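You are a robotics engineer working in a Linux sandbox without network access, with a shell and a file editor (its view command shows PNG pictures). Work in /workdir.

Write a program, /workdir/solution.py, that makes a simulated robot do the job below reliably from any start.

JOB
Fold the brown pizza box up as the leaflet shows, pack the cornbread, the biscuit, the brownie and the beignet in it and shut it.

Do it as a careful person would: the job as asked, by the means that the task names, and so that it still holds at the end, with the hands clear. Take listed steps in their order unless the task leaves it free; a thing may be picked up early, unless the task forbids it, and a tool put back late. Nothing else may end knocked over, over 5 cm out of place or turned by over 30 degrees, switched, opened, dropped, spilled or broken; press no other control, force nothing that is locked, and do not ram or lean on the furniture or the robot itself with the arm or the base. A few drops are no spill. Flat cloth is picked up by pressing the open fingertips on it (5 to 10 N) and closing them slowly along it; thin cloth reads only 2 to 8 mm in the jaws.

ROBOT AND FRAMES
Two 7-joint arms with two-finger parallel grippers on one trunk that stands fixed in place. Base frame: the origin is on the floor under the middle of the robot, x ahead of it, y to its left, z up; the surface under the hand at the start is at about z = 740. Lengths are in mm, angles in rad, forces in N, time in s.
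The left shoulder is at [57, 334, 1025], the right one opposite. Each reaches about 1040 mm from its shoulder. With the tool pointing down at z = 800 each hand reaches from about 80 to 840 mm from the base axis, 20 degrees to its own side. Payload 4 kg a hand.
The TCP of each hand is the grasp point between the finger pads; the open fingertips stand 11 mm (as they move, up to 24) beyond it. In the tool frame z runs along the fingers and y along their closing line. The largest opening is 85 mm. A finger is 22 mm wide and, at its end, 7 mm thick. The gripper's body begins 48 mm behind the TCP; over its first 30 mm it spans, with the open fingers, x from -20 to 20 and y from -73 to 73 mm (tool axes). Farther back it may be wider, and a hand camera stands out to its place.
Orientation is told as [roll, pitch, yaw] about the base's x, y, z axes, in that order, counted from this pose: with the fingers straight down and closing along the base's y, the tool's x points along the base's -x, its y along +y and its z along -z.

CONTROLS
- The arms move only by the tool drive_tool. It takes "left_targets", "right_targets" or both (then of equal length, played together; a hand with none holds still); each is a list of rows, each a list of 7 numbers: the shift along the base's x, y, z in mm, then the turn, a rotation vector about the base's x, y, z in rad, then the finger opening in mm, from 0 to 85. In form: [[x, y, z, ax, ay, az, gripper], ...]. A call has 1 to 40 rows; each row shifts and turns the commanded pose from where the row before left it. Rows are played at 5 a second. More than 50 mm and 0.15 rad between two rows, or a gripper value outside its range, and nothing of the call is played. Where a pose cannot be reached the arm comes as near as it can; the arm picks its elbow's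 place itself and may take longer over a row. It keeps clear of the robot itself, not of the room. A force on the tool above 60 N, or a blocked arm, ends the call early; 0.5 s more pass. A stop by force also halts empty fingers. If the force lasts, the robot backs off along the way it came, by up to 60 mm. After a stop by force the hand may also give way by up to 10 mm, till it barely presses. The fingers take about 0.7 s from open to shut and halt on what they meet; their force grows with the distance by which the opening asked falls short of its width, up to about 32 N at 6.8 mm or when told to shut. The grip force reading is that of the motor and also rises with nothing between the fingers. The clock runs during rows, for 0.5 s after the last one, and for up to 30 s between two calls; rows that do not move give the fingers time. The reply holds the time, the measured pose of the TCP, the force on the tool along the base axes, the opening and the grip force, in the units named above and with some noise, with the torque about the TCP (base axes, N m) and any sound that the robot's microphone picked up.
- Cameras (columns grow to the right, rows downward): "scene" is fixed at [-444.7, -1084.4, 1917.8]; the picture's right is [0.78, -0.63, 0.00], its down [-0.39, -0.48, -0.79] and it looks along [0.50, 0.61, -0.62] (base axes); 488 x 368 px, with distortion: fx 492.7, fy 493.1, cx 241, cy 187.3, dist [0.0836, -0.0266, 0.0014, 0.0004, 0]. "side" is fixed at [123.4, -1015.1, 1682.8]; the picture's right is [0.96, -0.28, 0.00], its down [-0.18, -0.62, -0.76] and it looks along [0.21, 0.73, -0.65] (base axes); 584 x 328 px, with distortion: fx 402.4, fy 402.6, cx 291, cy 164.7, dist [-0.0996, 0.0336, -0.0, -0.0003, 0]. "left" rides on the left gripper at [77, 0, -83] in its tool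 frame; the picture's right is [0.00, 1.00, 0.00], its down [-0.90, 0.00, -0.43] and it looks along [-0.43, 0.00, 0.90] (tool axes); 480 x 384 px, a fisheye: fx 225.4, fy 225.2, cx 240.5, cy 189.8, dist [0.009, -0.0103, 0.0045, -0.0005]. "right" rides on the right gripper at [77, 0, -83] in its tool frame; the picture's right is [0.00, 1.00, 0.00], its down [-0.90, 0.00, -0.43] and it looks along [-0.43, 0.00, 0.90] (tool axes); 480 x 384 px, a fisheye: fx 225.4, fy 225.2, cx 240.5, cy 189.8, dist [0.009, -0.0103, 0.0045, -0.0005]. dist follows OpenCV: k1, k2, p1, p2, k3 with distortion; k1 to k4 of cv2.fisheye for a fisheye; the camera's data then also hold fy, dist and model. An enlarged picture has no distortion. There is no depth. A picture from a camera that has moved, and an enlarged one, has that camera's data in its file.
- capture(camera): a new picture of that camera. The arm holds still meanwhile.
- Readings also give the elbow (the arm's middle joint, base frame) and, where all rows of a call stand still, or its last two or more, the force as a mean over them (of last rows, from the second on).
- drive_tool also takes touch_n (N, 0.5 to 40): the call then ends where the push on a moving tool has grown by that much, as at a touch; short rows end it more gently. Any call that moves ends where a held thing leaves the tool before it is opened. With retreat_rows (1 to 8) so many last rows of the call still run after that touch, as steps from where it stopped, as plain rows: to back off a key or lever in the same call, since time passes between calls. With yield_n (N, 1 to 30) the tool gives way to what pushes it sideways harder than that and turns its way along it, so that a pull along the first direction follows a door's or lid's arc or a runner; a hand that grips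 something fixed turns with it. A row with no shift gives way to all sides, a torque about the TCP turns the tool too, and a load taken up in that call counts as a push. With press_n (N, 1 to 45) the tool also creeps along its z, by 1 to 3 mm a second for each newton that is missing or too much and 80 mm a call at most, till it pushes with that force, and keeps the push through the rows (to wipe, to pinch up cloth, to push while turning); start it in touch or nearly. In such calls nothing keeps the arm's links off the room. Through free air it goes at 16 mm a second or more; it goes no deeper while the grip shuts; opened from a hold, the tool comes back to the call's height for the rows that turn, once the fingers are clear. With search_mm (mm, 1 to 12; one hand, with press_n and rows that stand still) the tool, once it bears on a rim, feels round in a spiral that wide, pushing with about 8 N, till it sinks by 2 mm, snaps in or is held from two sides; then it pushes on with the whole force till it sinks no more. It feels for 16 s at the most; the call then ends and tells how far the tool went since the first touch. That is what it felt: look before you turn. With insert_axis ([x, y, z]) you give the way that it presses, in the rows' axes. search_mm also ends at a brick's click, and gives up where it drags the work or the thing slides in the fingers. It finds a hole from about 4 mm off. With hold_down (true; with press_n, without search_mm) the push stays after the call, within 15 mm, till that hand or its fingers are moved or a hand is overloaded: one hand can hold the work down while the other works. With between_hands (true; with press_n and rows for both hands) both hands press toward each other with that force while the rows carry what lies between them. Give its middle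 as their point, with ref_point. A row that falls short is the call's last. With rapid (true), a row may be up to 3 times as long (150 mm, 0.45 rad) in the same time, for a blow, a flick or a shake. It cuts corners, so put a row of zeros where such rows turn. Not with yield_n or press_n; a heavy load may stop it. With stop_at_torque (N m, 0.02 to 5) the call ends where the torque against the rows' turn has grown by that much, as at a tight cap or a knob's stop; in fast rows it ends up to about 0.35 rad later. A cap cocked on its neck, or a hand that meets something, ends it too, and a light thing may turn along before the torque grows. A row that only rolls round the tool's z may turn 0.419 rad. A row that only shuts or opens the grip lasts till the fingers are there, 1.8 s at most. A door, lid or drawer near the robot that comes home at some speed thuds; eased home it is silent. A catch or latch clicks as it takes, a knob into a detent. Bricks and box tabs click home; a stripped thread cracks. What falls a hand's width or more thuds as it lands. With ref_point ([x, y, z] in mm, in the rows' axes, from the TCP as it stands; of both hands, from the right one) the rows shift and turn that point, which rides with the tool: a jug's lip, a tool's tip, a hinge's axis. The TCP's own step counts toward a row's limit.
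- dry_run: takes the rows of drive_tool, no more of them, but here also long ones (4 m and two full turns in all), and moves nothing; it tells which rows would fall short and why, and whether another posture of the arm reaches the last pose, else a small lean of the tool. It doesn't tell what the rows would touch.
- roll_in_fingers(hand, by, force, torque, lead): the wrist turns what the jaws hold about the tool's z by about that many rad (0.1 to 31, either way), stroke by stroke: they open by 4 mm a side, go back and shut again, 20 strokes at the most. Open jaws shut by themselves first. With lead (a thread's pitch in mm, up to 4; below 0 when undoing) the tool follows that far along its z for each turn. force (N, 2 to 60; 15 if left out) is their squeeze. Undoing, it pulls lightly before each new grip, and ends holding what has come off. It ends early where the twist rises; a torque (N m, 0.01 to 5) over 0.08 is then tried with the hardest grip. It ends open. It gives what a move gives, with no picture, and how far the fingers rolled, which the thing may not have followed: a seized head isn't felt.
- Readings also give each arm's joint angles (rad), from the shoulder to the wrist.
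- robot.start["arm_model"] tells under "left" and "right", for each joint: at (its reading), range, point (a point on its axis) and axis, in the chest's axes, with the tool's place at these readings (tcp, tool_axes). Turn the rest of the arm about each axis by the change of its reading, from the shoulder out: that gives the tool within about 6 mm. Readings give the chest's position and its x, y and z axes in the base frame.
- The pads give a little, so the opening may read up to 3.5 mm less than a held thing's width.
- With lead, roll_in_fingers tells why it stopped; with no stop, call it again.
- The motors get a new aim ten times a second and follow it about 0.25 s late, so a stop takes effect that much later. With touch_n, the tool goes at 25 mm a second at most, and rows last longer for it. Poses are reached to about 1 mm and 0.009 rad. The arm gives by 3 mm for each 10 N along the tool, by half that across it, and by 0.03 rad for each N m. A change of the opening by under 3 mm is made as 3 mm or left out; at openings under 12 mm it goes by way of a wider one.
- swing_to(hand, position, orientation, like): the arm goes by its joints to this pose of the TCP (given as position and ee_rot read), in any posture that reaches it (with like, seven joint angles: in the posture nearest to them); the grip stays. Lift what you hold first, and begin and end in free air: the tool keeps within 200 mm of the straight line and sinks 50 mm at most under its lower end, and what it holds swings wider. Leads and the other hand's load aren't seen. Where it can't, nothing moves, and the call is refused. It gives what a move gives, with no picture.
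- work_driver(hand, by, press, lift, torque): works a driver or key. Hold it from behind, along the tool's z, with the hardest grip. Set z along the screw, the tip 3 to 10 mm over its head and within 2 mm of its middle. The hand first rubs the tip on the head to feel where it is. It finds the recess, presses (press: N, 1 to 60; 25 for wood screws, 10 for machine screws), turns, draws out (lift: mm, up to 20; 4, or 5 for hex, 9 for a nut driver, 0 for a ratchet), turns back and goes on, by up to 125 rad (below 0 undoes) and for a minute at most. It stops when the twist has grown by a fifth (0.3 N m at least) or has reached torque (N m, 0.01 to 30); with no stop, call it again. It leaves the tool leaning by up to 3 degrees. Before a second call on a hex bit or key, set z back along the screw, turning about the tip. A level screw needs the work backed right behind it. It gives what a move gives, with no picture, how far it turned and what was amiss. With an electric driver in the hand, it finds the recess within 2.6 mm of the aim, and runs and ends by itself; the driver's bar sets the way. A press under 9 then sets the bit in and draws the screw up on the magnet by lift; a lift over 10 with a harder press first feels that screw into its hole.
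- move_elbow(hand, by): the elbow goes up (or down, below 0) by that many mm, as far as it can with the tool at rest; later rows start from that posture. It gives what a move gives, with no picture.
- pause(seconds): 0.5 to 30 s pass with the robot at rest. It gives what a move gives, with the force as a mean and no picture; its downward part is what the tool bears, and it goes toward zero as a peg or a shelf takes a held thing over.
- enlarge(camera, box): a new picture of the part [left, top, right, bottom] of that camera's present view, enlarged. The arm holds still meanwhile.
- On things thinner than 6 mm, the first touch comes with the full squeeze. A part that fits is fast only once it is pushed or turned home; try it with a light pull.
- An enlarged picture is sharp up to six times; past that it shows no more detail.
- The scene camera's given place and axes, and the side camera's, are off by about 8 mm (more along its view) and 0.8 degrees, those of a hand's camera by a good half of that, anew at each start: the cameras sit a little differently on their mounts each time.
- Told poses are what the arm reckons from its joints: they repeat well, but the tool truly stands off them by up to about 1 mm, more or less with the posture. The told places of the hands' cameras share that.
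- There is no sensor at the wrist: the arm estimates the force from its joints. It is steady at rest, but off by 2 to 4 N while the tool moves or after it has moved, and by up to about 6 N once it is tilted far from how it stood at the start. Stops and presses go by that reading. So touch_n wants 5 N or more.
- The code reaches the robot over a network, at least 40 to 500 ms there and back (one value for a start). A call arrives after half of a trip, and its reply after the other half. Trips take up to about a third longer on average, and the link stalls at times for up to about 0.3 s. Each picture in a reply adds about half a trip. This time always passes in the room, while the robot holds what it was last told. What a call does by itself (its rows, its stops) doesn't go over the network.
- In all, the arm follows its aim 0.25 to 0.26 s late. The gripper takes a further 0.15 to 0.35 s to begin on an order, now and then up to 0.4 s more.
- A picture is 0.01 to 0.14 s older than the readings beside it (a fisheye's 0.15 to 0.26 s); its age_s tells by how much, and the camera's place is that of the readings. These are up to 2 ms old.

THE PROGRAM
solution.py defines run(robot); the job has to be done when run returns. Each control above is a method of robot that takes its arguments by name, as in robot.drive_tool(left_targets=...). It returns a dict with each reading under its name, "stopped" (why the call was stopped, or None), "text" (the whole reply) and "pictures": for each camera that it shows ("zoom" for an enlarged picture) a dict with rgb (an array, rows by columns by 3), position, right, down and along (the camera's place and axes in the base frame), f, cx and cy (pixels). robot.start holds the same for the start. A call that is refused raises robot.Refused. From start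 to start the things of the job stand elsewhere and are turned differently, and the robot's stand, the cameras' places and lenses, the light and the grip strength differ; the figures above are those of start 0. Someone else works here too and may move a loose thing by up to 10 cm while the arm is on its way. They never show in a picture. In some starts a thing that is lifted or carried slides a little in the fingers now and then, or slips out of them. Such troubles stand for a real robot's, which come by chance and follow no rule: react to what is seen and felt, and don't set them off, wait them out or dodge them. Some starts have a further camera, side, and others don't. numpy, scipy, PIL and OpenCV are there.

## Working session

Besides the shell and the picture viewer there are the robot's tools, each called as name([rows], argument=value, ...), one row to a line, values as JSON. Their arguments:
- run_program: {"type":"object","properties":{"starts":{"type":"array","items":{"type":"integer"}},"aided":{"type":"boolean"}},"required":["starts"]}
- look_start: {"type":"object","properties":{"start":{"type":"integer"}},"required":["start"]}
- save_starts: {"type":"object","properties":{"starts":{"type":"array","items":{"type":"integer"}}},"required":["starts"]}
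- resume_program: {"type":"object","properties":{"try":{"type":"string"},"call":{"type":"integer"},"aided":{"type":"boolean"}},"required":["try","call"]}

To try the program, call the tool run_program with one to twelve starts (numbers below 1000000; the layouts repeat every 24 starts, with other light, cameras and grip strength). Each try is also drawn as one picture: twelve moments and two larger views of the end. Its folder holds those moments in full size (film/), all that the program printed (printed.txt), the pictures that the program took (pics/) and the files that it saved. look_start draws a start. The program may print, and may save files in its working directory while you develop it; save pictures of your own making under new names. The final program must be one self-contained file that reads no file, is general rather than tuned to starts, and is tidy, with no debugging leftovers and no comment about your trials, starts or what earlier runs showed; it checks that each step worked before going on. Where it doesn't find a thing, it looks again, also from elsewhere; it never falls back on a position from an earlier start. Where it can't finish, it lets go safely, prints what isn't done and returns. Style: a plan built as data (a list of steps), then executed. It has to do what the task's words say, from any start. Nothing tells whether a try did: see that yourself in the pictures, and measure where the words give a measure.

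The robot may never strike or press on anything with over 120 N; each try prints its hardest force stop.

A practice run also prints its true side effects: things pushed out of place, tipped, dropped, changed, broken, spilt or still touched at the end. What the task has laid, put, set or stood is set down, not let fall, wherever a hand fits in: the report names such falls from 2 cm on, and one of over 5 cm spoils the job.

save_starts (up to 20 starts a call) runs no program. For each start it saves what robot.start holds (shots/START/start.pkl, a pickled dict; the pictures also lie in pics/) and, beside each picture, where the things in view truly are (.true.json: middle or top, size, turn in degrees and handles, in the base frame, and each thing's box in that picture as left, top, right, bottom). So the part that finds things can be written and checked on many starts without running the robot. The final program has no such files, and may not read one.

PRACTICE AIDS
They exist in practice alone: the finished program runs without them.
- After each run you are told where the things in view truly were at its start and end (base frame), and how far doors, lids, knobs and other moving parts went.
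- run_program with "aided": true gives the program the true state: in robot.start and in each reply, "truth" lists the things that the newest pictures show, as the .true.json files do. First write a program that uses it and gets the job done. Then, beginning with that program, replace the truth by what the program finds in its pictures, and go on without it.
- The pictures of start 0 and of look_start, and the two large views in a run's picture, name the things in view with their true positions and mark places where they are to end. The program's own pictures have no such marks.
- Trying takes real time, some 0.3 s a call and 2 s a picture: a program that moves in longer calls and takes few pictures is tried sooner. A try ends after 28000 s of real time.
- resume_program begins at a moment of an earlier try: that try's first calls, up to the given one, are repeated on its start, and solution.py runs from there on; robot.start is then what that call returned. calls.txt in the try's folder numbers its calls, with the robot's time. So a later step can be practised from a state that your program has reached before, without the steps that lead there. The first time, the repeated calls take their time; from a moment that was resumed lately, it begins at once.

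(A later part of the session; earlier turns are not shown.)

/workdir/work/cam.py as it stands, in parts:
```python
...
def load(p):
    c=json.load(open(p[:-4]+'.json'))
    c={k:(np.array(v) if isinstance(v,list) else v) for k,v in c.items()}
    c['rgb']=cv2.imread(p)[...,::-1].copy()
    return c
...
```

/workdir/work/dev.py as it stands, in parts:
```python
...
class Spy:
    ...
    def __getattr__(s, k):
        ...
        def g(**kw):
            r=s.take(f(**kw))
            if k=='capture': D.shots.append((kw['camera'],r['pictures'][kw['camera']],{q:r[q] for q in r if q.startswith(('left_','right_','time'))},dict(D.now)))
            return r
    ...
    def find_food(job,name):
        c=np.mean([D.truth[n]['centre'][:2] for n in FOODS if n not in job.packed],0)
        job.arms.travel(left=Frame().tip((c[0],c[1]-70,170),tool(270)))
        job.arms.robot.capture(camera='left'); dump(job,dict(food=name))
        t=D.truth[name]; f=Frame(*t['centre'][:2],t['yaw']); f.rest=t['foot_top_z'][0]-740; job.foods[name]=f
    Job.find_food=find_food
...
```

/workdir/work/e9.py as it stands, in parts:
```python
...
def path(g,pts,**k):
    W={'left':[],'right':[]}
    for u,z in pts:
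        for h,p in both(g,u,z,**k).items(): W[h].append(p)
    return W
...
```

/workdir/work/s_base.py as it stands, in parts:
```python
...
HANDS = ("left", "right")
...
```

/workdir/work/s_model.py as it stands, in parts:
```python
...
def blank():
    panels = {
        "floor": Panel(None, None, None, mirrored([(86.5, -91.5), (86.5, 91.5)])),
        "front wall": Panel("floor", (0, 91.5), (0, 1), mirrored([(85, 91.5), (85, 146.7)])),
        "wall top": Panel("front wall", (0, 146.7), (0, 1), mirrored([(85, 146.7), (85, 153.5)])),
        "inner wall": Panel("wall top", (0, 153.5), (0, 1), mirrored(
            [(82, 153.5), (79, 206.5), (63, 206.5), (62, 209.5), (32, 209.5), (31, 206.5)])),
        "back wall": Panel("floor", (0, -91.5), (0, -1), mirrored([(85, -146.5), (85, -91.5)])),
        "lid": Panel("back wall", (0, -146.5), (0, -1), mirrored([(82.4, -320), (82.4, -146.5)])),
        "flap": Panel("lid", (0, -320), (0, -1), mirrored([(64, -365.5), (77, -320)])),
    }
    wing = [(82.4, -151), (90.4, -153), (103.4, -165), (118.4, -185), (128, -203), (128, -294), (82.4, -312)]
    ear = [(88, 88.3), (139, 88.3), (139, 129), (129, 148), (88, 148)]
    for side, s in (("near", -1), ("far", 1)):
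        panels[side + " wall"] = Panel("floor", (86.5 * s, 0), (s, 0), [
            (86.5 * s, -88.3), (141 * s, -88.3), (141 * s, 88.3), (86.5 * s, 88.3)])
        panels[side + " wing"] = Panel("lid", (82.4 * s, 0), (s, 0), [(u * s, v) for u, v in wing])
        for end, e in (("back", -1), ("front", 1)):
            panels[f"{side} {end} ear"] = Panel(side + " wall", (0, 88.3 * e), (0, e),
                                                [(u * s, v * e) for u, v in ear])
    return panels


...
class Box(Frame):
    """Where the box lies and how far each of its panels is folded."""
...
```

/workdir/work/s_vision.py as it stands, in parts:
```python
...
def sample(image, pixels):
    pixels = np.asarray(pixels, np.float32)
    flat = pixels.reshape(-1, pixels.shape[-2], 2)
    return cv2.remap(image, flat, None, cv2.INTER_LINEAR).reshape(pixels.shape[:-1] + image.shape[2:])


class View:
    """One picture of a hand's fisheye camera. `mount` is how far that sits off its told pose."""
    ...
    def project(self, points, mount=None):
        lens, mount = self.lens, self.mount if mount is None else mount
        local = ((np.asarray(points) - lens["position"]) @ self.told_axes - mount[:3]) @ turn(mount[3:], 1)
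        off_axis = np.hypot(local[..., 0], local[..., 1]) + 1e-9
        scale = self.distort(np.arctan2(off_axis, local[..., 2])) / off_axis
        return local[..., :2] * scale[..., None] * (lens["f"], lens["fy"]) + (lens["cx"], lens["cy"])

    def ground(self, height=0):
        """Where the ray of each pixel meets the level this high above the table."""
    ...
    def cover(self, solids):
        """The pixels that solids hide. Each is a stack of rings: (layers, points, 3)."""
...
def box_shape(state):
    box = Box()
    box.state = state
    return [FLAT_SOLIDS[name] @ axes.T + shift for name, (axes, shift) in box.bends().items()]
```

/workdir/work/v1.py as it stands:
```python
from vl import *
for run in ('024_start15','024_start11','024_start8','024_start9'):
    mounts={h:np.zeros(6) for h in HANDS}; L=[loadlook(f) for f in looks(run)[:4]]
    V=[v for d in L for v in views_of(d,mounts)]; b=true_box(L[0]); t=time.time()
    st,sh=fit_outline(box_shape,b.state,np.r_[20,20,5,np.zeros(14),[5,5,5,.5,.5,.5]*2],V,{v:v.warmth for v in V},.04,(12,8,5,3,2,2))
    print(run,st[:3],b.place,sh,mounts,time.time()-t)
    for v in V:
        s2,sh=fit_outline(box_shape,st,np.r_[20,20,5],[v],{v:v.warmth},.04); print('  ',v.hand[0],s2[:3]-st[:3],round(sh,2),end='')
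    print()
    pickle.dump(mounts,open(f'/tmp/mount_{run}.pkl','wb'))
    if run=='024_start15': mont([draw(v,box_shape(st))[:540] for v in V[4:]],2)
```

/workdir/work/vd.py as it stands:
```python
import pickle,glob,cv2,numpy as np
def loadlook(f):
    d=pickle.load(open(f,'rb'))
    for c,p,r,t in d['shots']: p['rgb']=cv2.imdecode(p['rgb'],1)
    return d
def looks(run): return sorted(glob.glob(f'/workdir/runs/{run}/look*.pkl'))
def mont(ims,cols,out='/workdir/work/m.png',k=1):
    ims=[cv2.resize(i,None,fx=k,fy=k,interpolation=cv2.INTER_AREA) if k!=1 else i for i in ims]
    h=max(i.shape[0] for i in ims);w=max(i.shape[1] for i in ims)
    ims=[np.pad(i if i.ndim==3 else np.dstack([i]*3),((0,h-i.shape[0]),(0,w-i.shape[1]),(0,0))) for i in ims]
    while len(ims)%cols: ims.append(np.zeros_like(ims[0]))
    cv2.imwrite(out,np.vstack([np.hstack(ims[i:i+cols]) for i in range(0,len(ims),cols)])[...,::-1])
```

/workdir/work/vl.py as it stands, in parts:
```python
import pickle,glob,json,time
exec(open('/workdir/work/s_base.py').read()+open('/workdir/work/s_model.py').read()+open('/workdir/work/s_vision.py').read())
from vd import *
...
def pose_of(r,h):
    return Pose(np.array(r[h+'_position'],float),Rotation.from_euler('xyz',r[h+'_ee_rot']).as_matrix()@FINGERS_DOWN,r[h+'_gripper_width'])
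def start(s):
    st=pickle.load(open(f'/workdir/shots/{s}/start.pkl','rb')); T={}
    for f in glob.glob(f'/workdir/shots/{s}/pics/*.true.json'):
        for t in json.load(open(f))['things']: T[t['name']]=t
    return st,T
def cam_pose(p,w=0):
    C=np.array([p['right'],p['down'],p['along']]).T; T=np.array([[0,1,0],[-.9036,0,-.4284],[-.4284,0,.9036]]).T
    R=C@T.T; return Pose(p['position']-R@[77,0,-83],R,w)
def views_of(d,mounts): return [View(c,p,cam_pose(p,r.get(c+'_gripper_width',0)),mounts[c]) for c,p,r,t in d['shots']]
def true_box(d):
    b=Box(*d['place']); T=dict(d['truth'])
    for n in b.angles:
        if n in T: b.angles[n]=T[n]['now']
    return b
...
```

```bash
cd /workdir; cat > work/tab2.py <<'E'
import json,glob,pickle,numpy as np
for s in range(24):
    T={}
    for f in glob.glob(f'/workdir/shots/{s}/pics/*.true.json'):
        for t in json.load(open(f))['things']: T[t['name']]=t
    st=pickle.load(open(f'/workdir/shots/{s}/start.pkl','rb'))
    b=T['brown pizza box']; lf=T.get('box leaflet',{})
    F=np.array([T[n]['centre'][:2] for n in('cornbread','biscuit','brownie','beignet') if n in T])
    edge=204+50*int(round((lf['centre'][0]-537)/50))
    print(s,'edge',edge,'box',np.array(b['centre'][:2],int),'inset',int(b['centre'][0]-edge),'yaw',round(b['yaw']%360-180),'leaf',np.array(lf.get('centre')[:2],int),lf.get('yaw'),'food',F.mean(0).astype(int),'ymin',int(F[:,1].min()),'xmax',int(F[:,0].max()),[int(T[n]['yaw']) for n in ('cornbread',) if n in T],'L',np.round(st['left_position']).astype(int),'R',np.round(st['right_position']).astype(int))
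E
python3 work/tab2.py
```

```text
0 edge 304 box [518 -96] inset 214 yaw -14 leaf [636 332] -91.0 food [417 214] ymin 170 xmax 462 [-89] L [ 459  290 1076] R [457 -43 972]
1 edge 254 box [ 494 -295] inset 240 yaw -29 leaf [591 148] -91.0 food [375  61] ymin 13 xmax 424 [-77] L [ 450   88 1029] R [ 490 -235 1067]
2 edge 204 box [ 432 -233] inset 228 yaw -6 leaf [539 235] -90.0 food [327 165] ymin 112 xmax 380 [111] L [ 502  208 1032] R [ 497 -220  973]
3 edge 254 box [ 474 -191] inset 220 yaw -4 leaf [584 280] -92.0 food [365 161] ymin 118 xmax 408 [-86] L [ 463  285 1029] R [ 528 -127  996]
4 edge 204 box [ 319 -231] inset 115 yaw -1 leaf [539 185] -90.0 food [323 169] ymin 118 xmax 375 [80] L [ 420  186 1079] R [ 521 -152 1012]
5 edge 204 box [ 343 -198] inset 139 yaw 17 leaf [539 235] -90.0 food [320 219] ymin 170 xmax 369 [174] L [ 520  383 1055] R [ 525 -140  985]
6 edge 254 box [ 524 -257] inset 270 yaw -3 leaf [589 185] -90.0 food [381 178] ymin 132 xmax 428 [87] L [ 517  169 1016] R [ 507 -195 1035]
7 edge 204 box [ 384 -175] inset 180 yaw 27 leaf [533 293] -88.0 food [323 229] ymin 185 xmax 367 [-88] L [ 440  319 1060] R [ 375  -32 1037]
8 edge 254 box [ 495 -123] inset 241 yaw -10 leaf [589 335] -90.0 food [374 227] ymin 179 xmax 422 [-94] L [ 536  325 1000] R [ 522 -149  981]
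9 edge 304 box [ 463 -234] inset 159 yaw -25 leaf [639 285] -90.0 food [438 143] ymin 99 xmax 483 [-89] L [ 422  185 1081] R [ 425 -174 1074]
10 edge 304 box [ 445 -264] inset 141 yaw -2 leaf [624 192] -92.0 food [409 176] ymin 130 xmax 455 [-91] L [ 493  228 1015] R [ 511 -185 1048]
11 edge 354 box [ 538 -241] inset 184 yaw 14 leaf [677 169] -87.0 food [470 171] ymin 128 xmax 513 [93] L [498 296 999] R [ 510 -187 1011]
12 edge 304 box [ 496 -210] inset 192 yaw -26 leaf [639 235] -90.0 food [420 180] ymin 129 xmax 472 [170] L [507 196 980] R [ 435 -148 1060]
13 edge 254 box [ 453 -252] inset 199 yaw -5 leaf [590 238] -89.0 food [369 170] ymin 119 xmax 421 [-72] L [ 496  224 1005] R [ 495 -226 1059]
14 edge 254 box [450 -93] inset 196 yaw 26 leaf [581 333] -94.0 food [359 216] ymin 171 xmax 405 [90] L [536 316 999] R [ 532 -112 1015]
15 edge 204 box [ 353 -334] inset 149 yaw 5 leaf [539 135] -90.0 food [320  86] ymin 34 xmax 373 [79] L [ 455   69 1063] R [ 475 -264 1014]
16 edge 204 box [ 403 -255] inset 199 yaw -6 leaf [539 235] -90.0 food [336 252] ymin 209 xmax 379 [-175] L [ 568  408 1013] R [ 530 -120 1003]
17 edge 304 box [ 509 -154] inset 205 yaw -19 leaf [632 291] -87.0 food [423 206] ymin 164 xmax 466 [94] L [ 449  305 1057] R [ 446 -115 1044]
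18 edge 254 box [ 471 -170] inset 217 yaw -23 leaf [588 288] -92.0 food [376 151] ymin 103 xmax 425 [-78] L [ 488  239 1067] R [ 517 -166  984]
19 edge 254 box [ 455 -216] inset 201 yaw -3 leaf [587 237] -91.0 food [380 127] ymin 82 xmax 426 [-82] L [516 170 995] R [ 419 -189 1082]
20 edge 254 box [ 418 -133] inset 164 yaw 7 leaf [593 334] -90.0 food [380 223] ymin 180 xmax 424 [-85] L [ 471  271 1018] R [ 519 -161 1026]
21 edge 254 box [ 425 -194] inset 171 yaw 29 leaf [589 285] -90.0 food [379 172] ymin 126 xmax 425 [-81] L [554 293 975] R [ 491 -234 1062]
22 edge 254 box [ 432 -214] inset 178 yaw -30 leaf [588 229] -90.0 food [368 160] ymin 113 xmax 417 [-78] L [ 484  248 1072] R [ 528 -125 1015]
23 edge 204 box [ 411 -116] inset 207 yaw 2 leaf [542 334] -90.0 food [316 252] ymin 206 xmax 362 [-171] L [ 435  419 1049] R [ 377   -3 1066]
```

View /workdir/work/m.png

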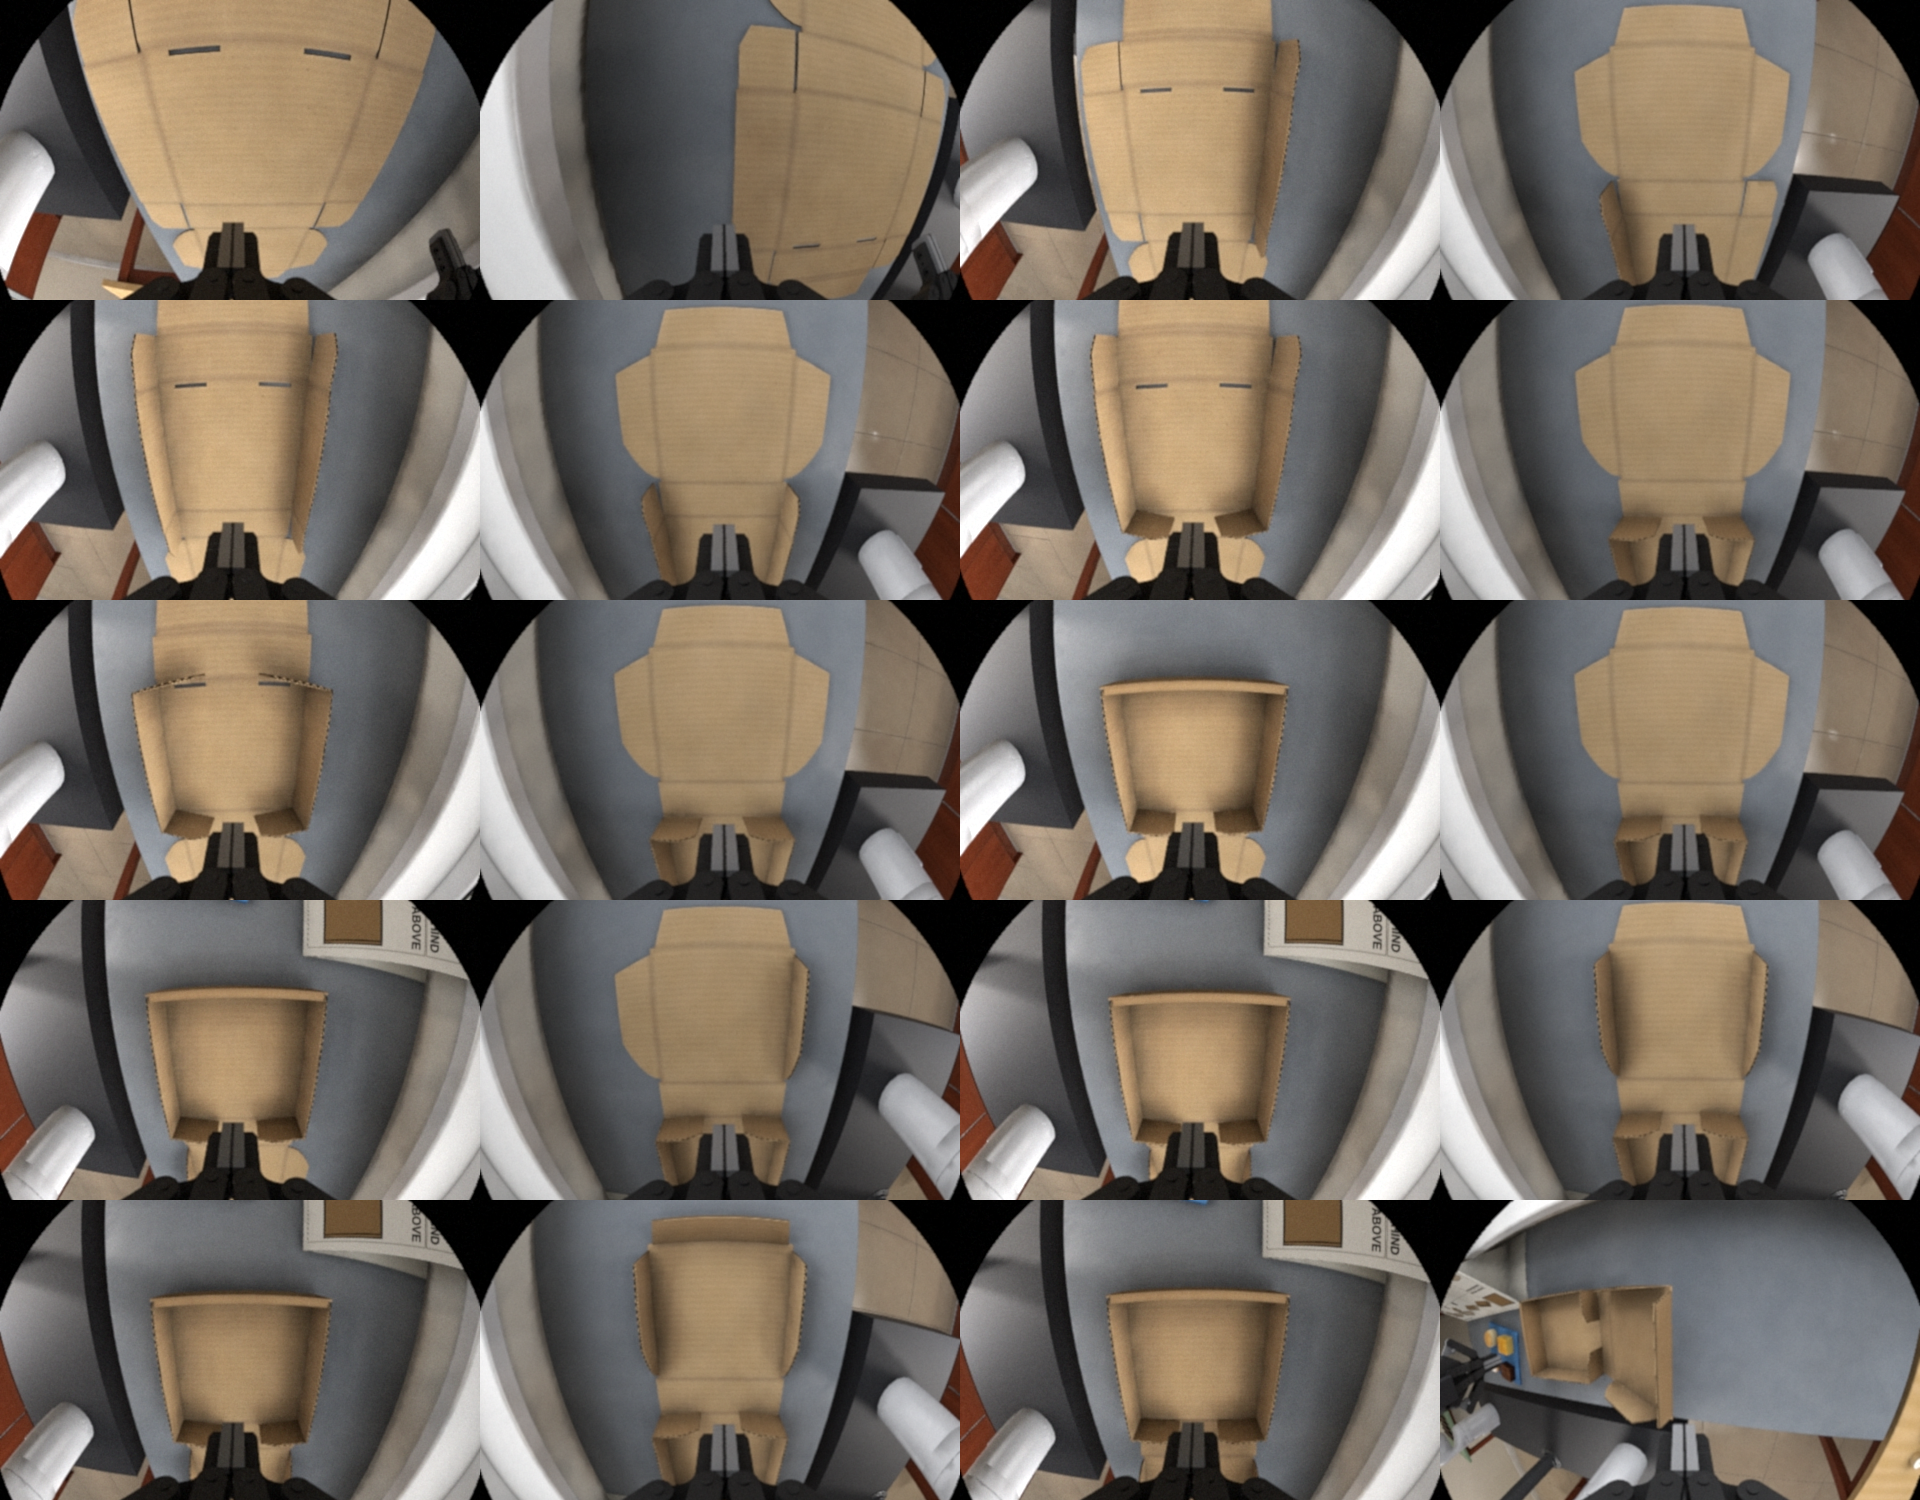

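```bash
cd /workdir/work; python3 - <<'E'
import re
s=open('s_model.py').read()
s=s.replace('[(82, 153.5), (79, 206.5), (63, 206.5), (62, 209.5), (32, 209.5), (31, 206.5)]','[(84, 153.5), (81, 207), (63, 207), (62, 210), (32, 210), (31, 207)]')
s=s.replace('[(64, -365.5), (77, -320)]','[(65.8, -367.3), (78, -320)]')
s=s.replace('wing = [(82.4, -151), (90.4, -153), (103.4, -165), (118.4, -185), (128, -203), (128, -294), (82.4, -312)]','wing = [(82.4, -150), (90.7, -152), (104, -164.3), (119, -184.4), (129.4, -205), (129.4, -295.4), (82.4, -314)]')
s=s.replace('ear = [(88, 88.3), (139, 88.3), (139, 129), (129, 148), (88, 148)]','ear = [(88, 88.3), (140, 88.3), (140, 128), (129.7, 148.6), (88, 148.6)]')
s=s.replace('(141 * s, -88.3), (141 * s, 88.3)','(141.8 * s, -88.3), (141.8 * s, 88.3)')
open('s_model.py','w').write(s)
E
python3 v1.py | grep -v '^ '; cat > /tmp/a.py <<'E'
import sys; sys.path.insert(0,'/workdir/work')
from vl import *
for run,edge in (('024_start15',204),('024_start11',354)):
    mounts=pickle.load(open(f'/tmp/mount_{run}.pkl','rb')); o={'left':[],'right':[]}
    for f in looks(run)[::3]:
        d=loadlook(f); b=true_box(d)
        for v in views_of(d,mounts):
            c=v.cover(box_shape(b.state)); g=v.ground(); on=(g[...,0]>edge+10)&(g[...,0]<edge+330)&(g[...,1]<b.place[1]+200)&(g[...,1]>-800)&(v.clear>0)
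            big=cv2.dilate(c,np.ones((9,9)))
            if (c*v.clear).sum()>100: o[v.hand].append('%.0f/%.0f/%.0f/%.0f'%(100*np.percentile(v.warmth[on&(big==0)],50),100*np.percentile(v.warmth[on&(big==0)],97),100*np.median(v.warmth[(c>0)&(v.clear>0)]),np.median(v.rgb[(c>0)&(v.clear>0)][:,0])))
    for h in o: print(h,*o[h])
E
python3 /tmp/a.py
```

```text
024_start15 [ 353.79 -334.83    4.72] [ 353.4  -334.4     4.81] 0.993663594470046 {'left': array([ 4.56, -2.42,  3.13,  0.15, -0.15,  0.15]), 'right': array([-0.98, -2.33,  3.01,  0.11, -0.15,  0.02])} 0.22025585174560547
024_start11 [ 537.63 -240.99   13.62] [ 538.   -240.86   13.76] 1.0 {'left': array([-2.2 ,  0.84,  6.84,  0.01, -0.29,  0.37]), 'right': array([ 3.66, -3.05,  9.59, -0.15,  0.04, -0.22])} 0.22087955474853516
024_start8 [ 494.32 -122.98   -9.47] [ 494.57 -123.12   -9.65] 1.0 {'left': array([ 6.23,  1.96,  1.89,  0.02, -0.03,  0.23]), 'right': array([-2.82,  1.41,  4.68, -0.12,  0.02,  0.52])} 0.21841168403625488
024_start9 [ 463.2  -234.1   -25.35] [ 463.   -234.    -25.27] 0.7498578737919273 {'left': array([-2.59,  2.27, -1.81, -0.08,  0.14, -0.13]), 'right': array([-2.57,  1.34,  8.34,  0.22, -0.17, -0.26])} 0.23041629791259766
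left -2/-1/14/172 -2/-1/14/185 -2/-1/14/192 -2/-0/14/185 -1/-1/15/166 -2/-1/15/163 -1/4/15/145 -2/-1/14/173 -1/17/15/136 -1/20/15/141 -2/19/14/46 -1/19/16/119 -1/19/18/81
right -3/-2/13/163 -3/-2/13/159 -3/-2/13/166 -3/-2/13/165 -3/-2/14/152 -3/-2/13/166 -3/-2/13/168 -3/-2/14/147 -3/-2/14/145 -3/15/9/97 -3/-2/15/128 -3/-2/15/115
left -2/-1/14/167 -2/1/14/168 -2/-1/14/180 -1/-1/14/188 -1/-0/15/141 -1/-1/15/155 -1/-1/15/170 -2/-1/14/174 -1/18/15/145 -1/18/15/141
right 1/2/17/187 2/2/17/180 1/2/17/181 1/2/17/191 2/3/18/191 1/2/17/193 1/2/17/198 2/2/17/203 2/2/18/179 2/2/18/176
```

```bash
cd /workdir/work; cat > /tmp/b.py <<'E'
import sys; sys.path.insert(0,'/workdir/work')
from vl import *
ims=[]
for s in range(24):
    st,T=start(s); p=st['pictures']['left']; v=View('left',p,pose_of(st,'left'),np.zeros(6))
    c=np.mean([T[n]['centre'] for n in('cornbread','biscuit','brownie','beignet') if n in T],0)
    g=np.dstack([*np.meshgrid(c[0]+np.arange(120,-120,-1.),c[1]+np.arange(120,-120,-1.),indexing='ij'),np.full((240,240),770.)])
    im=sample(p['rgb'],v.project(g)); cv2.putText(im,str(s),(2,16),0,.6,(255,0,0),2); ims.append(im)
mont(ims,8,'/workdir/work/m2.png')
E
python3 /tmp/b.py
```

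```text
(no output)
```

View /workdir/work/m2.png

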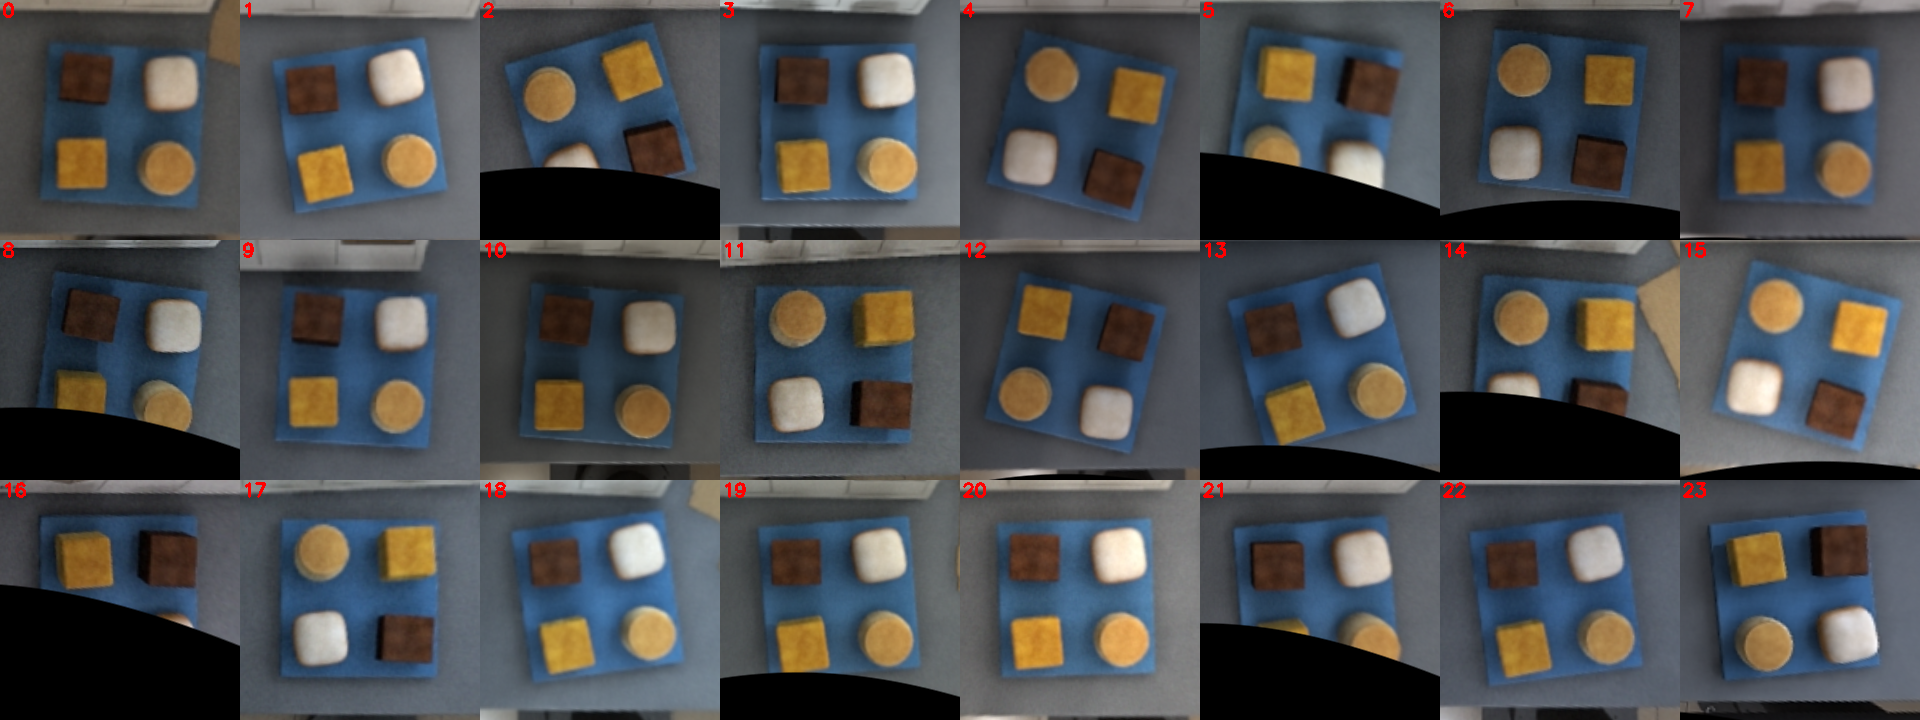

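```bash
cd /workdir/work; cat > /tmp/b.py <<'E'
import sys; sys.path.insert(0,'/workdir/work')
from vl import *
F={}
def patch(v,c,r,z):
    g=np.dstack([*np.meshgrid(c[0]+np.linspace(-r,r,9),c[1]+np.linspace(-r,r,9),indexing='ij'),np.full((9,9),z)]); px=v.project(g)
    if sample(v.clear,px).min()<.9: return None
    return np.median(sample(v.rgb,px).reshape(-1,3),0)
ims=[]
for s in range(24):
    st,T=start(s); lf=T['box leaflet']['centre']; edge=204+50*int(round((lf[0]-537)/50)); b=T['brown pizza box']; box=Box(*b['centre'][:2],b['yaw']-180)
    for h in HANDS:
        v=View(h,st['pictures'][h],cam_pose(st['pictures'][h],85),np.zeros(6))
        g=v.ground(); c=v.cover(box_shape(box.state)); on=(g[...,0]>edge+10)&(g[...,0]<edge+230)&(g[...,1]>-800)&(g[...,1]<lf[1]+180)&(v.clear>0)&(cv2.dilate(c,np.ones((9,9)))==0)
        tab=np.median(v.rgb[on],0)
        P={n:patch(v,T[n]['centre'],10,T[n]['foot_top_z'][1]) for n in('cornbread','biscuit','brownie','beignet') if n in T}
        if len(P)==4: P['board']=patch(v,np.mean([T[n]['centre'] for n in P],0),6,750)
        P['card']=patch(v,b['centre'],40,743); P['paper']=patch(v,(lf[0]-85,lf[1]-150),3,750); P['sq']=patch(v,(lf[0]-60,lf[1]-168),5,785)
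        P['tab']=np.ones(3)*0+tab
        for n,p in P.items():
            if p is not None:
                q=p/tab*tab.mean(); F.setdefault(n,[]).append([(q[0]-q[2])/(q.sum()+30),(2*q[1]-q[0]-q[2])/(q.sum()+30),q.sum()/tab.sum(),p.max(),s])
for n,a in F.items():
    a=np.array(a); print(n,len(a),*[np.percentile(a[:,k],[0,10,50,90,100]).round(3 if k<3 else 0).tolist() for k in range(4)])
E
python3 /tmp/b.py
```

```text
cornbread 36 [0.356, 0.365, 0.377, 0.389, 0.393] [0.024, 0.039, 0.055, 0.07, 0.077] [0.852, 0.961, 1.324, 1.483, 1.748] [120.0, 129.0, 161.0, 202.0, 221.0]
biscuit 36 [0.255, 0.267, 0.279, 0.295, 0.306] [-0.007, 0.002, 0.018, 0.027, 0.033] [0.751, 1.06, 1.349, 1.786, 2.017] [122.0, 136.0, 160.0, 205.0, 228.0]
brownie 40 [0.229, 0.236, 0.252, 0.265, 0.269] [-0.102, -0.095, -0.086, -0.077, -0.071] [0.312, 0.397, 0.531, 0.63, 0.656] [42.0, 48.0, 64.0, 75.0, 95.0]
beignet 37 [0.05, 0.059, 0.074, 0.089, 0.097] [-0.019, -0.006, 0.004, 0.01, 0.026] [1.337, 1.632, 2.08, 2.601, 2.666] [137.0, 156.0, 188.0, 235.0, 255.0]
board 44 [-0.216, -0.21, -0.192, -0.16, 0.114] [-0.006, -0.001, 0.007, 0.017, 0.046] [0.615, 0.732, 1.018, 1.193, 1.249] [79.0, 90.0, 125.0, 140.0, 231.0]
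card 37 [0.134, 0.155, 0.165, 0.177, 0.183] [0.0, 0.007, 0.015, 0.023, 0.027] [1.055, 1.201, 1.376, 1.923, 2.599] [112.0, 136.0, 171.0, 208.0, 254.0]
paper 48 [0.006, 0.04, 0.057, 0.121, 0.191] [-0.008, -0.003, 0.002, 0.01, 0.015] [0.586, 0.861, 1.538, 2.076, 2.645] [79.0, 106.0, 142.0, 173.0, 200.0]
sq 48 [0.059, 0.185, 0.206, 0.225, 0.231] [-0.016, -0.01, -0.001, 0.011, 0.018] [0.588, 0.64, 0.913, 1.185, 1.722] [79.0, 85.0, 97.0, 124.0, 250.0]
tab 48 [0.0, 0.0, 0.0, 0.0, 0.0] [0.0, 0.0, 0.0, 0.0, 0.0] [1.0, 1.0, 1.0, 1.0, 1.0] [57.0, 70.0, 97.0, 129.0, 219.0]
```

```bash
cd /workdir; grep -n -B1 -A0 "pre " runs/024_start15/log.txt | cut -c1-170 | head -70; grep -A14 "pack the" runs/024_start15/log.txt | grep "set \|=====" | cut -c1-150
```

```text
26- t43 tra crease:372 r[156,-10,12] F[0,1,0] w0/21 l[-20,10,18] F[0,1,-0] w0/21 | 
27: t45 pre crease:374 l[-20,9,7] F[-1,4,12] w0/16 e[0,-1,9] r[155,-10,-1] F[-2,-1,9] w0/22 e[0,0,4] | box(351,-320,741,2,0)
28: t46 pre crease:374 l[-20,8,6] F[-3,9,26] w0/16 e[0,-2,20] | box(352,-321,741,2,0)
29: t47 pre crease:374 l[-19,7,7] F[-4,13,36] w0/16 e[1,-3,27] | box(352,-322,741,2,0)
--
53- t96 tra crease:372 l[-156,10,12] F[-1,-0,-2] w0/21 r[20,-10,19] F[-0,0,-0] w0/21 | 
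54: t98 pre crease:374 r[20,-10,6] F[-1,-1,19] w0/16 e[0,0,8] l[-156,10,-0] F[-1,1,3] w0/21 e[-1,-0,4] | box(375,-317,741,2,0)
55: t100 pre crease:374 r[20,-10,6] F[-3,-1,36] w0/16 e[0,0,14] | 
--
71- t134 tra fold_ears:413 l[1,40,17] F[-1,-0,0] w0/21 | 
72: t136 pre fold_ears:414 l[1,39,6] F[-3,3,11] w0/16 e[-0,-1,8] | box(374,-318,741,2,0)
73: t138 pre fold_ears:414 l[2,38,5] F[-5,9,25] w0/16 e[0,-2,18] | box(375,-319,741,2,0)
--
92- t196 tra fold_ears:413 r[-0,-40,17] F[2,2,-1] w0/21 | 
93: t198 pre fold_ears:414 r[0,-40,5] F[-2,1,19] w0/16 e[0,0,8] | 
94: t199 pre fold_ears:414 r[0,-40,5] F[-2,2,24] w0/16 e[0,0,10] | 
--
113- t257 tra roll_front:450 l[-0,221,11] F[-1,-0,-2] w0/21 r[0,-30,18] F[3,2,0] w0/21 | 
114: t259 pre roll_front:451 r[1,-31,5] F[-1,4,17] w0/16 e[0,-0,7] l[-1,221,-1] F[-2,2,5] w0/21 e[-1,0,4] | 
115: t260 pre roll_front:451 r[1,-31,4] F[-4,4,38] w0/16 e[0,-0,14] | 
--
132- t294 tra roll_front:471 r[-68,89,79] F[-1,-0,3] w0/22 | IW119
133: t296 pre roll_front:472 r[-68,89,62] F[-0,-1,10] w0/15 e[1,-0,3] | box(376,-321,741,1,0)
134: t297 pre roll_front:472 r[-68,88,58] F[0,-2,37] w0/16 e[0,-1,11] | BW-1 FW89 IW93 NW89 WT88 box(376,-321,742,1,0) !heard: click, click
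135: t298 pre roll_front:472 r[-68,88,58] F[-1,-3,42] w0/16 e[0,-1,13] | IW90 WT90
--
165- t353 tra crease:372 l[-144,-229,14] F[0,0,-1] w0/14 r[19,-250,18] F[-1,-0,1] w0/21 | 
166: t355 pre crease:374 r[20,-250,6] F[-2,1,21] w0/16 e[0,-1,9] l[-143,-232,3] F[-1,2,5] w0/14 e[-1,-1,5] | box(369,-207,742,0,0)
167: t356 pre crease:374 r[20,-250,6] F[-4,2,38] w0/16 e[0,-1,15] | 
--
183- t393 tra crease:372 r[144,-250,12] F[1,0,2] w0/21 l[-20,-231,19] F[-0,2,-1] w0/14 | 
184: t394 pre crease:374 l[-19,-232,7] F[-0,2,6] w0/16 e[1,-1,8] r[142,-250,-1] F[-1,-0,7] w0/21 e[0,0,4] | box(368,-208,742,0,0)
185: t396 pre crease:374 l[-19,-234,6] F[-2,8,18] w0/16 e[1,-3,19] | box(369,-210,742,0,0)
186: t398 pre crease:374 l[-18,-236,6] F[-4,12,29] w0/16 e[2,-5,31] | box(369,-212,742,0,0)
187: t399 pre crease:374 l[-18,-237,6] F[-4,13,34] w0/16 e[2,-6,35] | box(370,-213,742,0,0)
--
203- t438 tra crease:372 r[-0,-380,12] F[1,-0,0] w0/21 l[-1,-215,19] F[-2,2,-1] w0/14 | 
204: t440 pre crease:374 l[0,-216,7] F[-2,5,7] w0/16 e[1,-1,8] r[-0,-380,-1] F[-0,2,9] w0/21 e[-0,-0,4] | box(371,-213,741,0,0)
205: t441 pre crease:374 l[1,-217,7] F[-4,9,17] w0/16 e[1,-2,20] | box(372,-215,741,0,0)
206: t443 pre crease:374 l[2,-221,7] F[-6,12,29] w0/16 e[2,-5,32] | box(373,-217,741,0,0)
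207: t444 pre crease:374 l[2,-221,7] F[-7,14,32] w0/16 e[2,-6,35] | box(373,-218,742,0,0)
--
230- t488 tra raise_back:493 l[-0,19,18] F[2,0,-1] w0/14 r[-0,-341,53] F[0,-1,1] w30/0 | 
231: t490 pre raise_back:494 l[0,19,7] F[-1,4,12] w0/16 e[0,0,8] r[0,-326,16] F[-0,-1,1] w30/0 | box(369,-204,741,0,0)
232: t492 pre raise_back:494 l[1,19,6] F[-4,9,30] w0/16 e[1,-0,19] | 
--
310- t628 tra shut_lid:532 l[0,80,77] F[2,0,-2] w0/19 r[0,-301,110] F[1,1,2] w0/20 | 
311: t632 pre shut_lid:533 l[0,79,64] F[1,3,10] w0/16 e[0,-1,7] r[-1,-237,125] F[-1,1,-0] w0/21 | ffe91 flap55 nfe91
312: t633 pre shut_lid:533 l[0,79,64] F[-0,6,25] w0/16 e[0,-1,14] | 
===== 10 pack the cornbread t521.8 real 766
 t531 set pack:571 l[-20,240,24] F[2,3,-2] w47/2 | 
 t542 set let_go:188 l[36,-38,18] F[1,1,0] w53/0 | 
===== 11 pack the biscuit t546.2 real 804
 t556 set pack:571 l[2,322,24] F[2,-0,0] w52/6 | bisc(373,116,766,0)
 t567 set let_go:188 l[-36,-38,19] F[-0,1,-2] w58/0 | bisc(333,-244,758,0)
===== 12 pack the brownie t571.5 real 844
 t582 set pack:571 l[-102,263,24] F[1,1,1] w42/2 | brow(267,57,762,0)
 t592 set let_go:188 l[36,35,18] F[0,-1,-1] w51/0 | brow(406,-172,755,0)
===== 13 pack the beignet t596.4 real 887
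 t606 set pack:571 l[-79,345,24] F[1,-1,-1] w50/5 | beig(291,139,765,1)
 t617 set let_go:188 l[-36,35,19] F[-0,0,-0] w59/0 | beig(334,-172,757,0)
```

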